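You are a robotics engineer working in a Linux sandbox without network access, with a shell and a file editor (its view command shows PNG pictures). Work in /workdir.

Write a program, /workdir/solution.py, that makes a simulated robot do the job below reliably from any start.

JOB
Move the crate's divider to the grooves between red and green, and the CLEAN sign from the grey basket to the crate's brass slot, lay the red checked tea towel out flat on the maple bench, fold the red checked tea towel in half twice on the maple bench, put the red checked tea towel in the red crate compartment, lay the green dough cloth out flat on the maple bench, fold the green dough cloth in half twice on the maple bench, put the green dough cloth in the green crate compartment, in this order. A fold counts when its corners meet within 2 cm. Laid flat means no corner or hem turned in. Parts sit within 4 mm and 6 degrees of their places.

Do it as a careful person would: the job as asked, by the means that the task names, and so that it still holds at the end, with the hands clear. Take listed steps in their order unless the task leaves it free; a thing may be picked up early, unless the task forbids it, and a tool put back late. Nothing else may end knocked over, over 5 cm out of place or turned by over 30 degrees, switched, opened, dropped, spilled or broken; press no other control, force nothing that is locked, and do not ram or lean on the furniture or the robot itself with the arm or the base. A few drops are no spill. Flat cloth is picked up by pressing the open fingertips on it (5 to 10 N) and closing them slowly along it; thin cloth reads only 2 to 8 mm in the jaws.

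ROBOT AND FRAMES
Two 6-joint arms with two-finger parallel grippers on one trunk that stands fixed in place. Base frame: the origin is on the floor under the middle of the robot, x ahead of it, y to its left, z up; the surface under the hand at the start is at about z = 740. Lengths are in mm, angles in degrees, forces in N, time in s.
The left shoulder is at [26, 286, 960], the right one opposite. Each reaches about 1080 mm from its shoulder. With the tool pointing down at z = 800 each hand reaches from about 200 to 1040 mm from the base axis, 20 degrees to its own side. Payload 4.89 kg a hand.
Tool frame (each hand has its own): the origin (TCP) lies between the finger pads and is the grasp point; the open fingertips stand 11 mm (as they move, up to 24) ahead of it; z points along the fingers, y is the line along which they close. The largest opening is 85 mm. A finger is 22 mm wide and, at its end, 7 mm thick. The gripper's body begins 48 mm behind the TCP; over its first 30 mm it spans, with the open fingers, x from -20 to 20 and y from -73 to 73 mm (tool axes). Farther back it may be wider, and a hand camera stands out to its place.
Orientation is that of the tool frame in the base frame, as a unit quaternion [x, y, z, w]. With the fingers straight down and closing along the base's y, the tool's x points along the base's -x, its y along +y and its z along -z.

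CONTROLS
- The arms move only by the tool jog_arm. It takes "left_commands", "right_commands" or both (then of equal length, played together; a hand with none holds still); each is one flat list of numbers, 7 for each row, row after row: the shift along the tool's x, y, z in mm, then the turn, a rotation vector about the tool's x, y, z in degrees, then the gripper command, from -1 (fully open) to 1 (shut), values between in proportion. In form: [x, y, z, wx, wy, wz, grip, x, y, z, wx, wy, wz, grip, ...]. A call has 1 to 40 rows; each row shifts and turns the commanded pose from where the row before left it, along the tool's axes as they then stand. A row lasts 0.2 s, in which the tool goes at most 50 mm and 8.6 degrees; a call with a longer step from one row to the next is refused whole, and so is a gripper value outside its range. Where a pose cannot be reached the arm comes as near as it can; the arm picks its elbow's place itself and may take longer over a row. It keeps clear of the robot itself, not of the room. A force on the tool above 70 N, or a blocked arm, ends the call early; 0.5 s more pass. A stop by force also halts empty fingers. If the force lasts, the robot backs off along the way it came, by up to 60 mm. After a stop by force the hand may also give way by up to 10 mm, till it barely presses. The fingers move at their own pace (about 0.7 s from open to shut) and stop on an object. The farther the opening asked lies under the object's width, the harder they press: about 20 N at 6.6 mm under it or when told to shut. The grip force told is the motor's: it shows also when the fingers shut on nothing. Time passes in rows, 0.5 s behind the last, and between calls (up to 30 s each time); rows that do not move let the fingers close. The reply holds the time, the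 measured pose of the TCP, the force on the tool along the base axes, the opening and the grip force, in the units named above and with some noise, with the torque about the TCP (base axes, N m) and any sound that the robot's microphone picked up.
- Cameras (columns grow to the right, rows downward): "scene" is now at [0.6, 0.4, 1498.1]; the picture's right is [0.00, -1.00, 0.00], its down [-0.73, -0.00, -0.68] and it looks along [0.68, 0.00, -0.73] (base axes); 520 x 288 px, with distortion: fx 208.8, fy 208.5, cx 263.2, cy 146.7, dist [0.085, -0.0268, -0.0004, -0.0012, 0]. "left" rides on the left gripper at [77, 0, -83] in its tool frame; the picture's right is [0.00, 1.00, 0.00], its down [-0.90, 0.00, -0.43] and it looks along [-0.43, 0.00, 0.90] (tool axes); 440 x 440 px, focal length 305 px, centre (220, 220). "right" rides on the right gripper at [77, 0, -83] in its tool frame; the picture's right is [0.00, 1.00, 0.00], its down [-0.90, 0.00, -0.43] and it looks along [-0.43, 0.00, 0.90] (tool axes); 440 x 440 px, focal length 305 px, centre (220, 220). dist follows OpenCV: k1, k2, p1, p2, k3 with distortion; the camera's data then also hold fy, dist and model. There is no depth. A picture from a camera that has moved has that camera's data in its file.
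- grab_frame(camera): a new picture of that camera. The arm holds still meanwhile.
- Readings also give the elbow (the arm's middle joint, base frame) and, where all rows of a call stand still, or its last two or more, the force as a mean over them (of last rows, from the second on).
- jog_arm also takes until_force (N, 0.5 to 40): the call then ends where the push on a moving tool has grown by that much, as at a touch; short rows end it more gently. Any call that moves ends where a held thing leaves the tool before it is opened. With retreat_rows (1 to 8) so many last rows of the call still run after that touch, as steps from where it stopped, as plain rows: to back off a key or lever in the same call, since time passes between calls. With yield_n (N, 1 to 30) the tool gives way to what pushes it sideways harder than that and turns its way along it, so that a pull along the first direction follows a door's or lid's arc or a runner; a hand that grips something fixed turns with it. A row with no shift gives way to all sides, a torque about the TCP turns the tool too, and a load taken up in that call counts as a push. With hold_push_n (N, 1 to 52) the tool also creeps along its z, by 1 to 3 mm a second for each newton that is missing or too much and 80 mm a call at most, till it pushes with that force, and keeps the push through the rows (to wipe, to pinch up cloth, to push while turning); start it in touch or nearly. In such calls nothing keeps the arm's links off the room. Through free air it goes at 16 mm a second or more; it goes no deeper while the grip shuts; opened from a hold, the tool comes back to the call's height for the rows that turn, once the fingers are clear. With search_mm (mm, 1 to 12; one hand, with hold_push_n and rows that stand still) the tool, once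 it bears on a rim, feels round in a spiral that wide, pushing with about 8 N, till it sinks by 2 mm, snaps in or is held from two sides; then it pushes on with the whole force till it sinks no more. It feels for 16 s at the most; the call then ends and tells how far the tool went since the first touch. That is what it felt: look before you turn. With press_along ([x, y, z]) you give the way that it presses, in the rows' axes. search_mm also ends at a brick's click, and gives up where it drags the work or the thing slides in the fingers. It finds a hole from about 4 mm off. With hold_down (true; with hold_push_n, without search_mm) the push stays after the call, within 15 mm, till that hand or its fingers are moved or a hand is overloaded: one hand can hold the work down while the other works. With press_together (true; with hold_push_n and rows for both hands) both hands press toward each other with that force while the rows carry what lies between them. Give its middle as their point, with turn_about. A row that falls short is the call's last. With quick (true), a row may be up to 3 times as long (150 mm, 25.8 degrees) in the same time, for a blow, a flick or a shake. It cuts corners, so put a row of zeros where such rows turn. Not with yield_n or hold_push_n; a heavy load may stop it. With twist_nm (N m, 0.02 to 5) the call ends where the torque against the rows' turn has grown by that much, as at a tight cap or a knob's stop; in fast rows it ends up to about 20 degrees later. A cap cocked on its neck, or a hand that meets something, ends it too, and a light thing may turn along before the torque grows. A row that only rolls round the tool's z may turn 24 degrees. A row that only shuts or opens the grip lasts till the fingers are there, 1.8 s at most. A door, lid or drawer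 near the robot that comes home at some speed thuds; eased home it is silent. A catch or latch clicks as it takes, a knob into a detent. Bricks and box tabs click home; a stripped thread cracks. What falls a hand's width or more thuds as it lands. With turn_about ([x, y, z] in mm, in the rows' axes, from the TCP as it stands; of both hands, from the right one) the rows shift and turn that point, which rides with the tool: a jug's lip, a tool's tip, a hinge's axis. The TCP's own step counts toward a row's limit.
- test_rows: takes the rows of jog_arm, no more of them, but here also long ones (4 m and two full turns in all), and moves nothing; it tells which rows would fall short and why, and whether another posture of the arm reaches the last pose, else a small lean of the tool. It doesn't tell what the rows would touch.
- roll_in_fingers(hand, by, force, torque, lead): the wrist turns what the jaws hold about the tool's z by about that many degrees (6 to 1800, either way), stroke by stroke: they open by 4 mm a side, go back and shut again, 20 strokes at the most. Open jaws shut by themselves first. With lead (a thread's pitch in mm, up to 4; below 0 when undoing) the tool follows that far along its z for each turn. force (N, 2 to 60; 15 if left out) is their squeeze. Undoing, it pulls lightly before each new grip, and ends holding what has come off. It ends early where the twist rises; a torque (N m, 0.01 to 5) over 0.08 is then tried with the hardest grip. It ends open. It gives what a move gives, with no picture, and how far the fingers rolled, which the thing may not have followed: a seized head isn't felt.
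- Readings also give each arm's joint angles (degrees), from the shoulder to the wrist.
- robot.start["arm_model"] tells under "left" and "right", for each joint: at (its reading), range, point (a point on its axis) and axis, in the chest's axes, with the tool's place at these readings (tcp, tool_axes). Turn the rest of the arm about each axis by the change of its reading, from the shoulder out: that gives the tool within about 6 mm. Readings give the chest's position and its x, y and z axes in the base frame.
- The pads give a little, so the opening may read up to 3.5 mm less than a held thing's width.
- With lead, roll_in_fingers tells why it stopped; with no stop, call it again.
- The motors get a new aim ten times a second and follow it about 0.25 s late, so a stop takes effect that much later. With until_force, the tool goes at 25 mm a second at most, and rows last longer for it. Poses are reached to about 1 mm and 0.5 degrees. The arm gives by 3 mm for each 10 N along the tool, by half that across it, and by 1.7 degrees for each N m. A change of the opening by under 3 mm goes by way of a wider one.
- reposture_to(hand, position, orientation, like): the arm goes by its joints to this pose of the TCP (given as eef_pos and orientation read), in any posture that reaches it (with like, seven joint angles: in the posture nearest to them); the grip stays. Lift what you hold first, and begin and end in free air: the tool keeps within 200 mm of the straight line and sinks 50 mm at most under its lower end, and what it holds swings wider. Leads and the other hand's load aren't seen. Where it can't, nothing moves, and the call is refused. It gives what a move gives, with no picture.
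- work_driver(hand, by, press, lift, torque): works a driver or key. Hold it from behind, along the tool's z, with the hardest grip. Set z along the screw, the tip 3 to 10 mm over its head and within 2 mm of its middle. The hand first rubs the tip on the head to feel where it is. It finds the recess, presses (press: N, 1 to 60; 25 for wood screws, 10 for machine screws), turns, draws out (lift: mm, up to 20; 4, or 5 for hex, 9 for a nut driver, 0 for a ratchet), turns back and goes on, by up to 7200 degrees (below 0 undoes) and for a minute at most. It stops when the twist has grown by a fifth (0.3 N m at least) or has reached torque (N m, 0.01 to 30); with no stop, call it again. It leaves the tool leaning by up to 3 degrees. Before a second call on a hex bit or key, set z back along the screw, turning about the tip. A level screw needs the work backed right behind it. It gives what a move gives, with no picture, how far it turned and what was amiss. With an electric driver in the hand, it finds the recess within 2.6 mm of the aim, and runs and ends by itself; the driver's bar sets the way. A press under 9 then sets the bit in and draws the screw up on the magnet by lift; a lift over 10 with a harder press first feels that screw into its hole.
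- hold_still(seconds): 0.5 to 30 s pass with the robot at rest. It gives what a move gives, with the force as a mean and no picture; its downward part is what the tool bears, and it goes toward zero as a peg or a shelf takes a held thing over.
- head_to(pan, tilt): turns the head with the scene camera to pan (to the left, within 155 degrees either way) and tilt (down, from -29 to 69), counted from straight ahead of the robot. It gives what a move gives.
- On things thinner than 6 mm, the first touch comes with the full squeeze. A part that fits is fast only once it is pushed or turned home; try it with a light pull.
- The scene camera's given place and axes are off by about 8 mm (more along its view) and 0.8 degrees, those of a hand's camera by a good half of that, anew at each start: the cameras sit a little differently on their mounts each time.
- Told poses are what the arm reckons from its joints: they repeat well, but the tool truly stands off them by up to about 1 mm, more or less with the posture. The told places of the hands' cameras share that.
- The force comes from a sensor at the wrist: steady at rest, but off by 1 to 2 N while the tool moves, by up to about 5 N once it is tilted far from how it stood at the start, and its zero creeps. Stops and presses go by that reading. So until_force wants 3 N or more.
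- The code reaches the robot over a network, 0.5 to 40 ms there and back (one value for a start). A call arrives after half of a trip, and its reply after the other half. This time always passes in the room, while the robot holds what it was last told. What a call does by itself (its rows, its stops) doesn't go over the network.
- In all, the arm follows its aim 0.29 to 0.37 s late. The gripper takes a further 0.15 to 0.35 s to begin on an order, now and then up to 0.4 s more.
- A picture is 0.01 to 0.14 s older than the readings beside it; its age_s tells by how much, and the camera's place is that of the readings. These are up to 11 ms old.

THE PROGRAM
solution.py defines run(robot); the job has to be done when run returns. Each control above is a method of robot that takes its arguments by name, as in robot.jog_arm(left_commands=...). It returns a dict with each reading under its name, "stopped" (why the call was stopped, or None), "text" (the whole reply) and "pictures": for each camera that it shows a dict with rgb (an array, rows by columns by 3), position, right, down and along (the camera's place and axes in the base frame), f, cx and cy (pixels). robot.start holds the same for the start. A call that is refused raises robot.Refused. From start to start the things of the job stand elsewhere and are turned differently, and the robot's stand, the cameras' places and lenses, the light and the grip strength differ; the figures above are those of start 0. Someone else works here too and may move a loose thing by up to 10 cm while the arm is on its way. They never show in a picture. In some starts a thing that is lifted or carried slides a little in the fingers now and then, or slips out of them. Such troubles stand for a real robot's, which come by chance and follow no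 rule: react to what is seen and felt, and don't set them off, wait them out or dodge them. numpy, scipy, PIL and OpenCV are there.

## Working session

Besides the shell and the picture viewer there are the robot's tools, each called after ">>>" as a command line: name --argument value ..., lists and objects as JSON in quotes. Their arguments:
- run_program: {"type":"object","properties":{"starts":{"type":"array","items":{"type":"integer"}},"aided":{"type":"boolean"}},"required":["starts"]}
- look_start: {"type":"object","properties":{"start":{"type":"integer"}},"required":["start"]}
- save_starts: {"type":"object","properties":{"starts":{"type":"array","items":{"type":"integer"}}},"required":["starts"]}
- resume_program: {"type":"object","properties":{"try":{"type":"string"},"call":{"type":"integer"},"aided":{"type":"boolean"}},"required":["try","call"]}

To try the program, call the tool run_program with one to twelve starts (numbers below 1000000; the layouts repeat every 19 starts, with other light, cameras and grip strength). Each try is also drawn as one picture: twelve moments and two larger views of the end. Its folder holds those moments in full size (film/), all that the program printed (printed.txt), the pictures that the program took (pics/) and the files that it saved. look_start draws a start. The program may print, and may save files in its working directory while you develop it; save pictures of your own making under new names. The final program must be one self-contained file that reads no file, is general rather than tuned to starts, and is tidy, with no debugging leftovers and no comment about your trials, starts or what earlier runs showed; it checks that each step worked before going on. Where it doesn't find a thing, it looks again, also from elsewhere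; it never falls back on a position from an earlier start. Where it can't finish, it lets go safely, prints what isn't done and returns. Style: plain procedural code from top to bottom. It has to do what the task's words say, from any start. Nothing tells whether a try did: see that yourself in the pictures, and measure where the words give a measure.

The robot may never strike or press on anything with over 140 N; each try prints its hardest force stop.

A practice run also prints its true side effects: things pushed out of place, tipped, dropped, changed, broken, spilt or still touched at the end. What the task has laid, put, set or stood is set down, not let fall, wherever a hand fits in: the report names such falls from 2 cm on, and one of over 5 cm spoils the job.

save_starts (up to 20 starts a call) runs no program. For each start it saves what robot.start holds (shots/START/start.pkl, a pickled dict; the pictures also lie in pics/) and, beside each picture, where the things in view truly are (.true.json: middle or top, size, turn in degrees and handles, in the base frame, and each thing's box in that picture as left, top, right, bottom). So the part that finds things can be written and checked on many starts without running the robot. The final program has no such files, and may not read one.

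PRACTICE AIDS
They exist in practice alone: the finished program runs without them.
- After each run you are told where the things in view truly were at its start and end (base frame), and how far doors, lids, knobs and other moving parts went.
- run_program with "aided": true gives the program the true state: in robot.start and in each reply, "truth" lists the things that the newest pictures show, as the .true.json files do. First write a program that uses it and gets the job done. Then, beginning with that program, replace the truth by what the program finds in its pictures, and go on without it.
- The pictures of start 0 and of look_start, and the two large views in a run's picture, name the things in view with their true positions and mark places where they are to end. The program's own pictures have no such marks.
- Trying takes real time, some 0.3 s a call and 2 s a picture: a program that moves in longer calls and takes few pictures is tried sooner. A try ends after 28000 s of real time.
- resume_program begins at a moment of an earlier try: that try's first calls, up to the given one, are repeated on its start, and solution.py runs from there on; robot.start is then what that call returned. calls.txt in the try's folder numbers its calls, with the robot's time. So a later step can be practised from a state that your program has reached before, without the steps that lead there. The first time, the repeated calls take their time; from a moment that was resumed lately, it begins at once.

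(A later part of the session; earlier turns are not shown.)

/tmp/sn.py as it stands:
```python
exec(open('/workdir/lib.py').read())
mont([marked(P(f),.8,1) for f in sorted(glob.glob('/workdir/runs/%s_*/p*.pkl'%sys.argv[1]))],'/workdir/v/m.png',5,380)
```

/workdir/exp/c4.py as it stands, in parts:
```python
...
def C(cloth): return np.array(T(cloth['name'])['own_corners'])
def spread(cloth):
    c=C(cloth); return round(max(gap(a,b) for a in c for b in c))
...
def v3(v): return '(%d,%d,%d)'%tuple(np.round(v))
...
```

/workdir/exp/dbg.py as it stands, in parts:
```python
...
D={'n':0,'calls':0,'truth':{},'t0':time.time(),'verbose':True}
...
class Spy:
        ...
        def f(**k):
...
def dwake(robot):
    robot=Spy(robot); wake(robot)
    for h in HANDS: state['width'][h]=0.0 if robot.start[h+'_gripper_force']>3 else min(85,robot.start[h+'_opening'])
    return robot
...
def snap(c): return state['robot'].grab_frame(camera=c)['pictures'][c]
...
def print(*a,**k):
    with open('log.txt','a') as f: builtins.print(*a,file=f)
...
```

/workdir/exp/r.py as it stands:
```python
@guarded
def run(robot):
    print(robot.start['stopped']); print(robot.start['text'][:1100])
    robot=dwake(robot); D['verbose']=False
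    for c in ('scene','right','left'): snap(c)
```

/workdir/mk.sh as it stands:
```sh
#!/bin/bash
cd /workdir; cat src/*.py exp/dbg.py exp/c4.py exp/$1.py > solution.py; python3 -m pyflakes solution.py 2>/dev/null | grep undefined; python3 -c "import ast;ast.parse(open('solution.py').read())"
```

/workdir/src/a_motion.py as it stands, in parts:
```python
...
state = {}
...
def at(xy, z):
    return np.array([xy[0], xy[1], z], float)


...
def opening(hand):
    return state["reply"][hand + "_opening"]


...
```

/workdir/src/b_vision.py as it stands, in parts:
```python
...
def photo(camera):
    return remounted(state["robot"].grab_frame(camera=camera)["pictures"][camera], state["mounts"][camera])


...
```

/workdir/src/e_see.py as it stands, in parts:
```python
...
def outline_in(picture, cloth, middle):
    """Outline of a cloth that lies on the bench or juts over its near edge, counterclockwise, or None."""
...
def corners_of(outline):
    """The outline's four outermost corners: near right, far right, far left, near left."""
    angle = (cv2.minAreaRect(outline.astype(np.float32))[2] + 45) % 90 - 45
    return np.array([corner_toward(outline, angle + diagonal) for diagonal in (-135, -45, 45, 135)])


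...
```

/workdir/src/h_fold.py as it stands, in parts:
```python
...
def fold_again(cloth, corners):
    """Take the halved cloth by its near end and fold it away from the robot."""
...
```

```bash
cd /workdir && cat > cn.py <<'E'
# cn.py RUN start pic... : call numbers of pictures
import sys,glob
d='runs/%03d_start%s'%(int(sys.argv[1]),sys.argv[2])
ns=[int(f.split('/')[-1][:3]) for f in sorted(glob.glob(d+'/pics/*.png'))]; ns=[n for n in ns if n]
cs=[l.split()[:2] for l in open(d+'/calls.txt') if 'grab' in l]; assert len(ns)==len(cs)
print({n:c for n,c in zip(ns,cs) if str(n) in sys.argv[3:]})
E
python3 cn.py 73 397 213 228 239 250 256 271; python3 cn.py 73 401 278 290 298 313
cat > exp/r397.py <<'E'
@guarded
def run(robot):
    robot=dwake(robot); D['verbose']=False
    cl=CLOTH
    state.update(bench=np.array([395.,-590]),crate=np.array([650,-440,0.]),basket=np.array([625,340,180.]),work=np.array([590,-44.]),cloth=np.array([540,-44.]))
    c=corners_of(outline_in(photo('right'),cl,state['cloth'])); t=C(cl); print(c.round(),t-(395,0,740))
    n=np.argsort(t[:,0])[:2]; f=np.argsort(t[:,0])[2:]
    c[:,1]+=t[f,1].min()-c[1,1]-2; c[0,1]=t[n,1].min()-2; c[[0,3],0]=c[[1,2],0]-cl['size'][1]+2
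    fo=follow
    def g(steps,speed,**k):
        w=sys._getframe(1).f_code.co_name
        if w!='clamp': return fo(steps,speed,**k)
        for i in range(0,len(steps),EVERY):
            fo(steps[i:i+EVERY],speed,**k)
            if 'right' in steps[0]: snap('right'); print(i,*[v3(x) for x in C(cl)[n]-(395,0,740)],opening('right'))
    globals()['follow']=g
    globals()['jut_out']=lambda *a: c
    fold_again(cl,c); t=C(cl); print('END',*[v3(x) for x in t-at(t.mean(0),740)],spread(cl))
E
(cat exp/r397.py; echo "CLOTH=TOWEL; EVERY=2") > exp/r.py; ./mk.sh r
```

```text
{213: ['177', '361.5'], 228: ['190', '408.8'], 239: ['200', '447.6'], 250: ['209', '478.5'], 256: ['215', '491.6'], 271: ['229', '521.4']}
{278: ['233', '622.4'], 290: ['244', '653.1'], 298: ['252', '668.7'], 313: ['266', '697.4']}
```

```bash
cd /workdir && cat src/*.py > solution.py && wc solution.py && cat src/h_fold.py && cat exp/r397.py && cat mk.sh
```

```text
 1681 10442 80545 solution.py


# ---------------------------------------------------------------- folding

FOLD_JUT, STOW_JUT = 20.0, 24.0
INSET = 42.0
ROLLED, DRAWN = 1.8, 7.0
ROUGHLY = 25.0


def is_folded(corners, cloth, folds, leeway):
    """Whether corners have the sides that one or two exact folds give. Layers that miss each other change them."""
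    if corners is None:
        return False
    excess = sides_of(corners) - np.array(cloth["size"][::-1] * 2) / ((folds, 2) * 2)
    least, most = {1: ((-6, -9, -15, -12), (8, 4, 15, 5)), 2: ((-13, -8, -20, -8), cloth["excess"])}[folds]
    return bool(((excess + leeway > least) & (excess - leeway < most)).all())


def corners_seen(cloth):
    outline = see(cloth, 415)
    return None if outline is None else corners_of(outline)


def fold_once(cloth, corners):
    """Pinch up the flat cloth's middle line, let the halves hang side by side and drag them down together."""
    near, far = (corners[0] + corners[3]) / 2, (corners[1] + corners[2]) / 2
    along = unit(far - near)
    near -= across(along) * ROLLED
    skew = turn(UP * np.clip(0.9 * (corners[1] - corners[2]) @ along - 8, -10, 10))
    grips = {hand: (point, skew @ facing) for hand, (point, facing) in pair(near + along * 14, far - along * 14).items()}
    if not (pinch(grips, 40) or pinch(grips, 44)):
        return None
    drop = cloth["size"][0] / 2
    goal, start = moved(grips, state["work"] + (0, 105), -heading(along)), -drop - 85
    follow([over(grips, 90, 0, 0.6 * drop), over(goal, 90, start + drop / 2, drop + 10), over(goal, 90, start, drop + 5)],
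           150, rest=2)
    follow([over(goal, 90, start + ahead, z) for ahead, z in
            ((25, drop - 30), (70, drop - 80), (80, drop - 45), (drop + 20, 30), (drop + 40, 14), (drop + 85, 12))], 130)
    set_jaws({hand: 45 for hand in grips}, rest=0)
    state["cloth"] = state["work"]
    return corners_seen(cloth)


def jut_out(cloth, corners, side, jut):
    """Slide a folded cloth under the fingertips until one of its sides juts over the near edge. Gives its corners.

    The jutting hem droops into shade, so its place is reckoned from the far corners."""
    near, lengths = state["bench"][0], sides_of(corners)[[side - 3, side - 1]]
    for tolerance in (6, 8, 11):
        first, second, middle = corners[side], corners[side - 3], corners.mean(axis=0)
        along = unit(second - first)
        depth = 21 + max(jut, near - min(first[0], second[0]))
        spot = (first + second) / 2 + across(along) * depth
        grips, spin = {"right": (spot, tool(heading(along) + 90))}, wrap(-90 - heading(along))
        state["cloth"] = (near - jut + depth, state["work"][1]) - turn(UP * spin)[:2, :2] @ (spot - middle)
        settle_on(grips, OPEN, BENCH + 6)
        press("right", 7)
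        path = []
        for part in np.linspace(0, 1, 13)[1:]:
            twist = turn(UP * spin * part)
            place = middle + (state["cloth"] - middle) * part + twist[:2, :2] @ (spot - middle)
            path.append((at(place, pose("right")[0][2]), twist @ grips["right"][1], None))
        move({"right": path}, speed=100, hold_push_n=7)
        corners, side = corners_seen(cloth), 3
        if corners is None:
            break
        corners[[0, 3], 0] = corners[[1, 2], 0] - lengths
        if (np.abs(near - jut - corners[[0, 3], 0]) < (tolerance, tolerance + 6)).all():
            return corners
    return None


def scoop_lean():
    """How far the fingers may lean away from the robot at the bench's edge, with the wrist clear of the trunk."""
    return np.interp(state["bench"][0], (250, 295), (24, 35))


def clamp(grips, layers):
    """Bring the lower finger up under the layers that jut over the edge and shut on them. Tells whether all are held."""
    lean = scoop_lean()

    def lower_tip(ahead, height, width):
        tips = (ahead, height) + way(lean) * width / 2 + way(lean - 90) * (TIPS - tips_ahead(width))
        return over(grips, 0, *tips, lean, width)

    travel({hand: step[:2] for hand, step in lower_tip(-40, 12, OPEN).items()}, OPEN)
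    follow([lower_tip(*step) for step in (
        (-36, -14, OPEN), (-23, -26, OPEN), (-10, -30, OPEN), (-9, -22, 76), (-8, -14, 66), (-7, -7, 56), (-6, -2, 48),
        (-5, 2, 40), (-4, 4, 32), (-3, 5, 24), (-2, 6, 16), (-1, 6.5, 8), (0, 7, 0))], 80, rest=1)
    if holds(grips, thinnest=0.35 + 0.8 * layers):
        return True
    follow([lower_tip(*step) for step in ((-8, 0, 24), (-14, -6, 48), (-26, -12, 80), (-38, -10, 80), (-38, 30, 80))], 50)
    return False


def lay_down(grips, lay, height, lean, widths):
    """Open leaning fingers by stages and draw them off the clamped hem, so that it tips over flat."""
    for stage, width in enumerate(widths):
        follow([over(grips, lay, *(way(90 - lean) * (8 * stage + back) + (0, height)), -lean, width)
                for back in (1, 3, 5, 7)], 70)
    follow([over(grips, lay, lean * 0.8, height + 22, -lean), over(grips, lay, lean * 1.2, height + 80, -lean)], 70)


def turn_over(cloth, corners, grips):
    """Turn the clamped near corners over onto the far ones, and look where these lie before setting down."""
    ends = {"right": (0, 1, -45), "left": (3, 2, 45)}
    targets = {hand: corners[far] - (DRAWN, 0) for hand, (_, far, _) in ends.items()}

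    def aim():
        right, left = (targets[hand] + (grips[hand][0] - corners[near]) * (-1, 1) - cloth["spring"]
                       for hand, (near, _, _) in ends.items())
        span = gap(grips["right"][0], grips["left"][0])
        return {"right": (right, grips["right"][1]), "left": (right + unit(left - right) * span, grips["left"][1])}

    def arch(twelfths):
        height = 0.375 * gap(middle_of(grips), middle_of(aim()))
        follow([over(between(grips, aim(), (1 - np.cos(np.pi * part)) / 2), 0, 0, 7 + 4 * part + height * np.sin(np.pi * part),
                     scoop_lean() * (1 - part) - 45 * part) for part in np.array(twelfths) / 12], 100, rest=2)

    arch(range(1, 11))
    for hand, (_, _, diagonal) in ends.items():
        targets[hand] = corner_near(photo(hand), cloth, targets[hand], diagonal)
    arch((11, 12))
    for hand in HANDS:
        lay_down({hand: aim()[hand]}, 0, 11, 45, (16, 32))
    state["cloth"] = middle_of(aim()) - (45, 0)


def fold_again(cloth, corners):
    """Take the halved cloth by its near end and fold it away from the robot."""
    near = state["bench"][0]
    for more in (0, 5, 10):
        corners = jut_out(cloth, corners, 3, FOLD_JUT + more)
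        if not is_folded(corners, cloth, 1, ROUGHLY):
            break
        grips = pair(np.array([near, corners[0][1] + 16]), np.array([near, corners[3][1] - 15]))
        if clamp(grips, 2):
            turn_over(cloth, corners, grips)
            break
    return corners_seen(cloth)


def peel(grips, inward):
    """Pinch up no more than the top layer, farther in with each attempt. Gives the grips that hold it, if any."""
    for width, thickest in ((33, 2.6), (37, 2.6), (30, 2.6), (35, 3.6), (42, 3.6)):
        if pinch(grips, width, BENCH + 4, thickest):
            return grips
        grips = moved(grips, middle_of(grips) + 8 * inward)
    return {}


def undo_one_fold(cloth, corners):
    """Take the upper layer of a halved cloth by its free corners and lay the cloth out by them."""
    along = unit(corners[1] - corners[0])
    inset, inward = max(24, state["bench"][0] + 14 - corners[0][0]), across(along)
    grips = peel(pair(corners[0] + inset * along + 34 * inward, corners[1] - 18 * along + 34 * inward), inward)
    if grips:
        lay_out(grips, heading(along) - 90, cloth["size"][::-1], HANDS)


def undo_two_folds(cloth, corners):
    """Turn the packet's top corner back with one hand, take the next with the other and lay the cloth out by them."""
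    along, back = unit(corners[2] - corners[1]), unit(across(corners[2] - corners[0]))
    spot = corners[1] + 27 * along + 39 * across(along)
    grips = pair(spot, spot + back * max(2 * (corners[0] - spot) @ back, 135))
    travel({"right": parked("right")})
    first, aside = peel({"left": (spot, tool(heading(along)))}, back), {"left": grips["left"]}
    if first:
        follow([over(between(first, aside, part), 0, 0, z) for part, z in ((0.33, 65), (0.67, 60), (1, 30))], 120)
        second = peel({"right": (spot, leaning(10, heading(back)) @ tool(heading(along)))}, back / 4)
        lay_out(grips if second else aside, heading(back) + 90, cloth["size"])


# ---------------------------------------------------------------- stowing

def carry(cloth, grips, aside):
    """Lift the clamped packet, draw it over the crate's wall and lay it down in its compartment."""
    crate, side, length = state["crate"], cloth["side"], cloth["size"][0] / 2
    lay, drop, end = (crate[2] + 90) % 180 - 180, length - STOW_JUT, length / 2 - STOW_JUT - 7
    goal = moved(grips, world(crate, (side * (CRATE_ENDS[side] + 3) / 2, 0)) + way(lay + 90) * aside, lay + 180)
    hanging, beside = moved(grips, middle_of(grips) + (0.85 * drop, 0)), moved(goal, middle_of(goal) - way(lay) * 170)
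    lift = ((0.1, 0.3, 28), (0.35, 0.68, 15), (0.7, 0.95, 5))
    follow([over(grips, 0, ahead * drop, z * drop, lean) for ahead, z, lean in lift]
           + [over(between(hanging, beside, part), 0, 0, drop + 35) for part in (0, 0.5, 1)], 120, rest=3)
    follow([over(goal, lay, *step) for step in ((-100, drop + 25, -5), (end - 0.55 * drop, 0.75 * drop + 15, -12),
                                                (end - 30, 50, -20), (end - 8, 24, -20), (end, 17, -20))], 100, rest=1)
    lay_down(moved(goal, middle_of(goal) + way(lay) * end), lay, 17, 20, (16,))


def packet_in(picture, cloth):
    """Whether the white of the cloth's pattern shows in its compartment, spread no wider than on a packet."""
    middle = (cloth["side"] * CRATE_ENDS[cloth["side"]] / 2, 0)
    spots = grid(middle, 140, 0, CELL)[..., :2]
    rgb = sample(picture, np.dstack([world(state["crate"], spots), np.full(spots.shape[:2], FLOOR + 10)]))
    pale = rgb.min(axis=-1)
    white = (pale > 1.35 * cv2.morphologyEx(pale, cv2.MORPH_OPEN, np.ones((23, 23)))) & (pale > 0.63 * rgb.max(axis=-1))
    white = ndimage.binary_opening(white & ~dyed_like(rgb, cloth), np.ones((2, 2)))
    spots = spots[white & within(spots - middle, (abs(middle[0]) - 8, CRATE_SIDE - 6))]
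    return (len(spots) * CELL ** 2 > 500
            and np.ptp(np.percentile(spots, (2, 98), axis=0), axis=0).max() < cloth["size"][0] / 2 + 22)


def stow(cloth, corners):
    """Turn the packet's open side over the bench's edge, clamp it near its corners and carry it to the crate.

    A packet that falls open there is brought back to the bench. Tells whether it lies in the crate."""
    for side, more in ((0, 0), (3, 4), (3, 8)):
        corners = jut_out(cloth, corners, side, STOW_JUT + more)
        if corners is None:
            break
        find("crate")
        grips = {"right": (np.array([state["bench"][0], corners[0][1] + INSET]), tool(-90))}
        if clamp(grips, 4):
            carry(cloth, grips, gap(corners[0], corners[3]) / 2 - INSET)
            state["filled"] = True
            if any(packet_in(find("crate"), cloth) for _ in range(2)):
                return True
            grips = {"right": (grooves(cloth["side"] * 90)[:2], tool())}
            if any(pinch(grips, width, FLOOR + 8) for width in (42, 50, 58)):
                lay_out(grips, 180, cloth["size"])
            break
    return False
@guarded
def run(robot):
    robot=dwake(robot); D['verbose']=False
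    cl=CLOTH
    state.update(bench=np.array([395.,-590]),crate=np.array([650,-440,0.]),basket=np.array([625,340,180.]),work=np.array([590,-44.]),cloth=np.array([540,-44.]))
    c=corners_of(outline_in(photo('right'),cl,state['cloth'])); t=C(cl); print(c.round(),t-(395,0,740))
    n=np.argsort(t[:,0])[:2]; f=np.argsort(t[:,0])[2:]
    c[:,1]+=t[f,1].min()-c[1,1]-2; c[0,1]=t[n,1].min()-2; c[[0,3],0]=c[[1,2],0]-cl['size'][1]+2
    fo=follow
    def g(steps,speed,**k):
        w=sys._getframe(1).f_code.co_name
        if w!='clamp': return fo(steps,speed,**k)
        for i in range(0,len(steps),EVERY):
            fo(steps[i:i+EVERY],speed,**k)
            if 'right' in steps[0]: snap('right'); print(i,*[v3(x) for x in C(cl)[n]-(395,0,740)],opening('right'))
    globals()['follow']=g
    globals()['jut_out']=lambda *a: c
    fold_again(cl,c); t=C(cl); print('END',*[v3(x) for x in t-at(t.mean(0),740)],spread(cl))
#!/bin/bash
cd /workdir; cat src/*.py exp/dbg.py exp/c4.py exp/$1.py > solution.py; python3 -m pyflakes solution.py 2>/dev/null | grep undefined; python3 -c "import ast;ast.parse(open('solution.py').read())"
```

```bash
cd /workdir && (cat exp/r397.py; echo "CLOTH=TOWEL; EVERY=2") > exp/r.py; ./mk.sh r; cat exp/dbg.py exp/c4.py; sed -n 205,225p runs/073_start397/calls.txt 2>/dev/null || ls runs | tail -20
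```

```text
# ---- development aids
import time, pickle, os, sys
ARM_MODEL={'left': {'at': [14.47, 18.26, 0.0, 79.54, 97.82, 89.97, 14.44], 'range': [[-170.0, 170.0], [-95.0, 112.0], [0.0, 0.0], [2.0, 164.0], [-66.0, 273.0], [-170.0, 170.0], [-175.0, 175.0]], 'point': [[60.0, 420.0, 0.0], [25.5, 286.4, 0.0], [25.5, 286.4, 0.0], [187.2, 380.0, 403.6], [563.2, 282.9, 350.4], [531.5, 160.0, 350.4], [628.4, 134.9, 250.5]], 'axis': [[0.0, 0.0, -1.0], [0.2498, 0.9683, 0.0], [0.0, 0.0, 0.0], [0.2498, 0.9683, 0.0], [-0.2498, -0.9683, 0.0], [0.9683, -0.2498, 0.0005], [-0.0003, 0.0007, 1.0]], 'slides': [False, False, False, False, False, False, False], 'tcp': [628.4, 134.8, 108.4], 'tool_axes': [[-1.0, 0.0005, -0.0003], [0.0005, 1.0, -0.0007], [0.0003, -0.0007, -1.0]]}, 'right': {'at': [-4.58, -6.0, 0.0, 110.67, 104.7, 89.98, -4.6], 'range': [[-170.0, 170.0], [-95.0, 112.0], [0.0, 0.0], [2.0, 164.0], [-66.0, 273.0], [-170.0, 170.0], [-175.0, 175.0]], 'point': [[60.0, -420.0, 0.0], [71.0, -282.4, 0.0], [71.0, -282.4, 0.0], [16.3, -409.5, 422.7], [394.3, -439.8, 323.4], [404.4, -313.2, 323.4], [504.1, -321.1, 223.4]], 'axis': [[0.0, 0.0, 1.0], [0.0798, 0.9968, 0.0], [0.0, 0.0, 0.0], [0.0798, 0.9968, 0.0], [-0.0798, -0.9968, 0.0], [-0.9968, 0.0798, -0.0004], [0.0004, 0.0002, -1.0]], 'slides': [False, False, False, False, False, False, False], 'tcp': [504.2, -321.1, 81.4], 'tool_axes': [[-1.0, -0.0004, -0.0004], [-0.0004, 1.0, 0.0002], [0.0004, 0.0002, -1.0]]}}
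D={'n':0,'calls':0,'truth':{},'t0':time.time(),'verbose':True}
np.set_printoptions(precision=1,suppress=True,linewidth=200)
class Spy:
    def __init__(s,r):
        s.r=r; s.start=dict(r.start); s.Refused=r.Refused
        s.start.setdefault('arm_model',ARM_MODEL); s.keep(s.start)
        if 'left_eef_pos' not in s.start: s.start.update({k:v for k,v in s.hold_still(seconds=0.5).items() if k!='pictures'})
    def keep(s,o):
        for t in o.get('truth') or []: D['truth'][t['name']]=t
    def __getattr__(s,n):
        def f(**k):
            t0=time.time(); o=getattr(s.r,n)(**k); s.keep(o); D['calls']+=1
            if n=='grab_frame':
                c=k['camera']; p=dict(o['pictures'][c]); p['truth']=o.get('truth'); p['cam']=c
                p['poses']={h:pose(h) for h in HANDS}; p['open']={h:opening(h) for h in HANDS}
                p['state']={a:b for a,b in state.items() if a not in('robot','reply')}
                p['who']=[sys._getframe(i).f_code.co_name for i in (1,2,3)]
                pickle.dump(p,open('p%03d_%s.pkl'%(D['calls'],c),'wb'))
                if D['verbose']: print('  #%d pic %s'%(D['calls'],c))
            elif n=='jog_arm' and (D['verbose'] or o['stopped'] or any('reach' in a for a in o)):
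                hs=[h for h in HANDS if h+'_commands' in k]
                extra={a:b for a,b in o.items() if not a.startswith(('left_','right_','chest','head','left joints','right joints')) and a not in('text','truth','pictures','clock','stopped')}
                print('  #%d jog %dr %.0fs t=%.0f'%(D['calls'],len(k[hs[0]+'_commands'])//7,time.time()-t0,o['clock']),*['%s %s F%s o%s g%s'%(h[0],o[h+'_eef_pos'],o[h+'_wrist_force'],o[h+'_opening'],o[h+'_gripper_force']) for h in hs],(o['stopped'] or '')[:70],[a[:50] for a in extra if not a.startswith('stopped')] or '')
            return o
        return f
def dwake(robot):
    robot=Spy(robot); wake(robot)
    for h in HANDS: state['width'][h]=0.0 if robot.start[h+'_gripper_force']>3 else min(85,robot.start[h+'_opening'])
    return robot
def T(n):
    return [v for k,v in D['truth'].items() if n in k][0]
def snap(c): return state['robot'].grab_frame(camera=c)['pictures'][c]
def tell(n):
    if D['truth']: print('  TRUTH',{k:v for k,v in T(n).items() if k not in('box','corners')})
def variant():
    return int(np.argmin([gap(p,state['robot'].start['left_eef_pos']) for p in [[628.4, 134.8, 1068.5], [600.3, 233.2, 1030.5], [543.5, 136.8, 1027.5], [630.9, 188.4, 1074.5], [628.2, 204.2, 1002.9], [554.3, 215.7, 988.9], [530.4, 179.8, 995.0], [544.7, 133.7, 1014.6], [544.3, 133.6, 1072.3], [628.3, 208.9, 1020.6], [627.1, 226.9, 1059.6], [540.0, 151.4, 1050.5]]]))
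import builtins, json
def print(*a,**k):
    with open('log.txt','a') as f: builtins.print(*a,file=f)
def rec(**k):
    with open('rec.jsonl','a') as f: f.write(json.dumps(k,default=lambda x:np.asarray(x).tolist())+'\n')
def TP(n):
    t=T(n); q=np.array([*t['centre'][:2],t['yaw']-90.]); return at(world(q,({'l':6.5,'b':-6.2}.get(n[0],0),0)),q[2])
def df(a,b): return np.array([*local(b,a[:2]),wrap(a[2]-b[2])])
def spy(*names):
    def short(x):
        if isinstance(x,dict): return 'pic' if 'rgb' in x else '{'+' '.join('%s:%s'%(k,short(v)) for k,v in x.items())[:260]+'}'
        if isinstance(x,np.ndarray): return ' '.join(str(x).split()) if x.size<=8 else 'arr'
        if isinstance(x,(list,tuple)): return '('+' '.join(short(v) for v in x[:6])+')'
        if callable(x): return ''
        return '%.2f'%x if isinstance(x,(float,np.floating)) else str(x)
    def wrapf(n,f):
        def g(*a,**k):
            r=f(*a,**k); print('> %s #%d t=%.0f'%(n,D['calls'],state['reply']['clock']),short(a)[:110],'->',short(r)); return r
        return g
    for n in names: globals()[n]=wrapf(n,globals()[n])
import traceback
def guarded(f):
    def run(robot):
        try: f(robot)
        except Exception: print('## CRASH',traceback.format_exc()[-900:])
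    return run
K={'inset':45}
def C(cloth): return np.array(T(cloth['name'])['own_corners'])
def spread(cloth):
    c=C(cloth); return round(max(gap(a,b) for a in c for b in c))
def seed(): return int(abs(sum(state['robot'].start['left_eef_pos'])*10))
def v3(v): return '(%d,%d,%d)'%tuple(np.round(v))
def head(tag,cloth): return '== %s %s #%d t=%.0f'%(tag,cloth['name'][:3],D['calls'],state['reply']['clock'])
def order(cloth):
    c=C(cloth); i=np.argsort(c[:,0]); n=sorted(i[:2],key=lambda k:c[k,1]); f=sorted(i[2:],key=lambda k:c[k,1])
    state['order']=[int(k) for k in (f[0],f[1],n[1],n[0])]
def layers(cloth):
    c=C(cloth)[state['order']]; return 'far%s near%s tb%s'%(v3(c[1]-c[0]),v3(c[2]-c[3]),v3((c[3]+c[2]-c[0]-c[1])/2))
def tr(tag,cloth,cam='right'):
    snap(cam); print('==   ',tag,'#%d'%D['calls'],*[v3(c-(0,0,740)) for c in C(cloth)[state['order']]],'S',spread(cloth),[opening(h) for h in HANDS])
def sd(r): return r is not None and ' '.join('%d'%x for x in sides_of(r))
def watch():
    def after(name,g):
        f=globals()[name]
        def w(*a,**k):
            r=f(*a,**k)
            try:
                if D['truth']: g(r,*a)
                elif name not in('see','pinch'): print('== %s #%d t=%.0f'%(name,D['calls'],state['reply']['clock']),sd(r) if isinstance(r,np.ndarray) else r)
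            except Exception as e: print('## watch',name,repr(e))
            return r
        globals()[name]=w
    def seen(o,cloth,dist):
        if dist==500 and o is not None: D.setdefault('lays',[]).append('%d/%d%s'%(T(cloth['name'])['lies_open']*100,T(cloth['name'])['top_z']-740,D.pop('op',''))); order(cloth)
    after('see',seen)
    after('pinch',lambda r,g,*a:D.update(op=D.get('op','')+('' if r else 'x')))
    after('lay_flat',lambda r,c:print(head('flat',c),*D.pop('lays')))
    after('fold_once',lambda r,c,q:print(head('F1',c),sd(r),layers(c).split(' tb')[0]))
    after('jut_out',lambda r,c,q,s,j:print('  J',D['calls'],r is not None and r.round().tolist(),layers(c),spread(c)))
    after('clamp',lambda r,g,n:print('  CL' if r else '== CLAMP FAILED',D['calls'],[opening(h) for h in g]))
    after('fold_again',lambda r,c,q:print(head('F2',c),sd(r),layers(c),'S',spread(c)))
    after('stow',lambda r,c,q:print(head('ST',c),r,layers(c),'S',spread(c),'top',T(c['name'])['top_z']))
    after('peel',lambda r,g,i:print('== peel',bool(r),[opening(h) for h in g],D.pop('op','')))
    for n in ('move_divider','move_sign','measure_edge','put_back'): after(n,lambda r,n=n:print('  --',n,D['calls'],state['reply']['clock'],state['bench']))
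def note(cloth,t,q):
    if D['truth']: c=C(cloth)[state['order']]; print('  AIM',D['calls'],t['right']-q[1],t['left']-q[2],'true-seen',c[:2,:2].mean(0)-t['right'])
def trace_all(cloth):
    f=follow
    def g(steps,speed,**k):
        n=K.get('every',99)
        for i in range(0,len(steps),n):
            f(steps[i:i+n],speed,**k); snap('right'); p,R=pose('right'); c=(C(cloth)[state['order']]-p-R[:,2]*24)@R
            print('   ',sys._getframe(1).f_code.co_name,D['calls'],layers(cloth),'| tool',*[v3(x) for x in c if abs(x[2])<70 and abs(x[1])<70],opening('right'))
    globals()['follow']=g
def dump_towel():
    for _ in range(3):
        travel({"right": parked("right")}, OPEN); g=basket_grips(find('basket'),TOWEL)
        if pinch(g,42,FLOOR+3): break
    w=state['work']; k=moved(g,state['crate'][:2]+(-40,60))
    follow([over(g,0,0,170),over(moved(g,.6*middle_of(g)+.4*w),0,0,330),over(k,0,0,400),over(k,0,0,370)],200)
    set_jaws({'left':60},rest=0); travel({'left':parked('left')}); k=moved({'right':k['right']},state['crate'][:2]+(0,-30))
    follow([over(k,0,0,480),over(k,0,0,150)],240); set_jaws({'right':60},rest=0)
def capped(n):
    f=edge_grips
    def g(*a):
        if len(D.get('lays',[]))>n: print('== TOO MANY',*D['lays']); raise RuntimeError('cap')
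        return f(*a)
    globals()['edge_grips']=g
205 468.8 s jog_arm
206 473.1 s jog_arm
207 475.3 s jog_arm
208 478.4 s jog_arm
209 478.5 s grab_frame
210 481.1 s jog_arm
211 483.6 s jog_arm
212 485.5 s jog_arm
213 488.6 s jog_arm
214 491.6 s jog_arm
215 491.6 s grab_frame
216 495.8 s jog_arm
217 499.7 s jog_arm
218 504.9 s jog_arm
219 504.9 s grab_frame
220 505.0 s grab_frame
221 506.9 s jog_arm
222 508.4 s jog_arm
223 509.9 s jog_arm
224 512.1 s jog_arm
225 513.6 s jog_arm
```

>>> resume_program --try "073_start397" --call 215 --aided true

```text
start 397: the program ran to its end; ended at 530 s after 28 calls; force stops 0; side effects: none; picture: runs/074_start397/film.png
truly, at the start (base frame, mm): linen crate middle [724.0, -281.0, 765.0], turned 57.0 degrees; crate divider middle [583.0, -190.0, 779.0], turned 57.0 degrees; clean sign middle [426.0, 359.0, 781.0], turned -93.0 degrees; red checked tea towel middle [707.0, 343.0, 759.0], its own corners [[812.0, 446.0, 746.0], [617.0, 459.0, 768.0], [630.0, 239.0, 747.0], [788.0, 232.0, 749.0]], 32% lying open; maple bench top [810.0, 90.0, 740.0], turned 90.0 degrees; red crate compartment top [641.0, -227.0, 746.0], turned 57.0 degrees; green dough cloth middle [535.0, 354.0, 758.0], its own corners [[617.0, 432.0, 766.0], [447.0, 454.0, 753.0], [438.0, 260.0, 745.0], [623.0, 253.0, 745.0]], 46% lying open; green crate compartment top [808.0, -335.0, 746.0], turned 57.0 degrees; grey wash basket middle [619.0, 348.0, 767.0], turned -93.0 degrees
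truly, at the end (base frame, mm): linen crate middle [635.0, -437.0, 765.0], turned 89.0 degrees; crate divider middle [642.0, -435.0, 779.0], turned 89.0 degrees; red checked tea towel middle [601.0, -53.0, 745.0], its own corners [[684.0, -151.0, 741.0], [654.0, -130.0, 754.0], [677.0, -145.0, 752.0], [683.0, -151.0, 745.0]], 26% lying open; maple bench top [810.0, 90.0, 740.0], turned 90.0 degrees; green dough cloth middle [537.0, 341.0, 757.0], its own corners [[634.0, 425.0, 745.0], [442.0, 437.0, 754.0], [442.0, 242.0, 745.0], [640.0, 245.0, 745.0]], 49% lying open; grey wash basket middle [619.0, 339.0, 767.0], turned -90.0 degrees
```

```bash
cd /workdir; cat runs/074_start397/log.txt; python3 /tmp/sn.py 074; ls runs/074_start397
```

```text
[[ 367. -149.]
 [ 667. -151.]
 [ 662.   55.]
 [ 363.   60.]] [[ 275. -149.    1.]
 [  -9. -127.    1.]
 [ -20. -146.   13.]
 [ 274. -149.    4.]]
0 (-20,-146,13) (-9,-127,1) 85.0
2 (-20,-145,13) (-9,-126,1) 76.4
4 (-19,-144,19) (-9,-127,4) 56.9
6 (-17,-143,25) (-9,-127,7) 41.7
8 (-5,-140,38) (-1,-126,15) 23.8
10 (-10,-139,30) (-4,-125,13) 8.6
12 (-14,-139,28) (-4,-125,12) 2.7
END (10,-7,1) (-20,14,14) (2,-1,12) (8,-7,5) 39
calls.txt
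film
film.png
log.txt
p001_right.pkl
p004_right.pkl
p006_right.pkl
p008_right.pkl
p010_right.pkl
p012_right.pkl
p014_right.pkl
p016_right.pkl
p018_right.pkl
p019_left.pkl
p028_right.pkl
pics
printed.txt
solution.py
```

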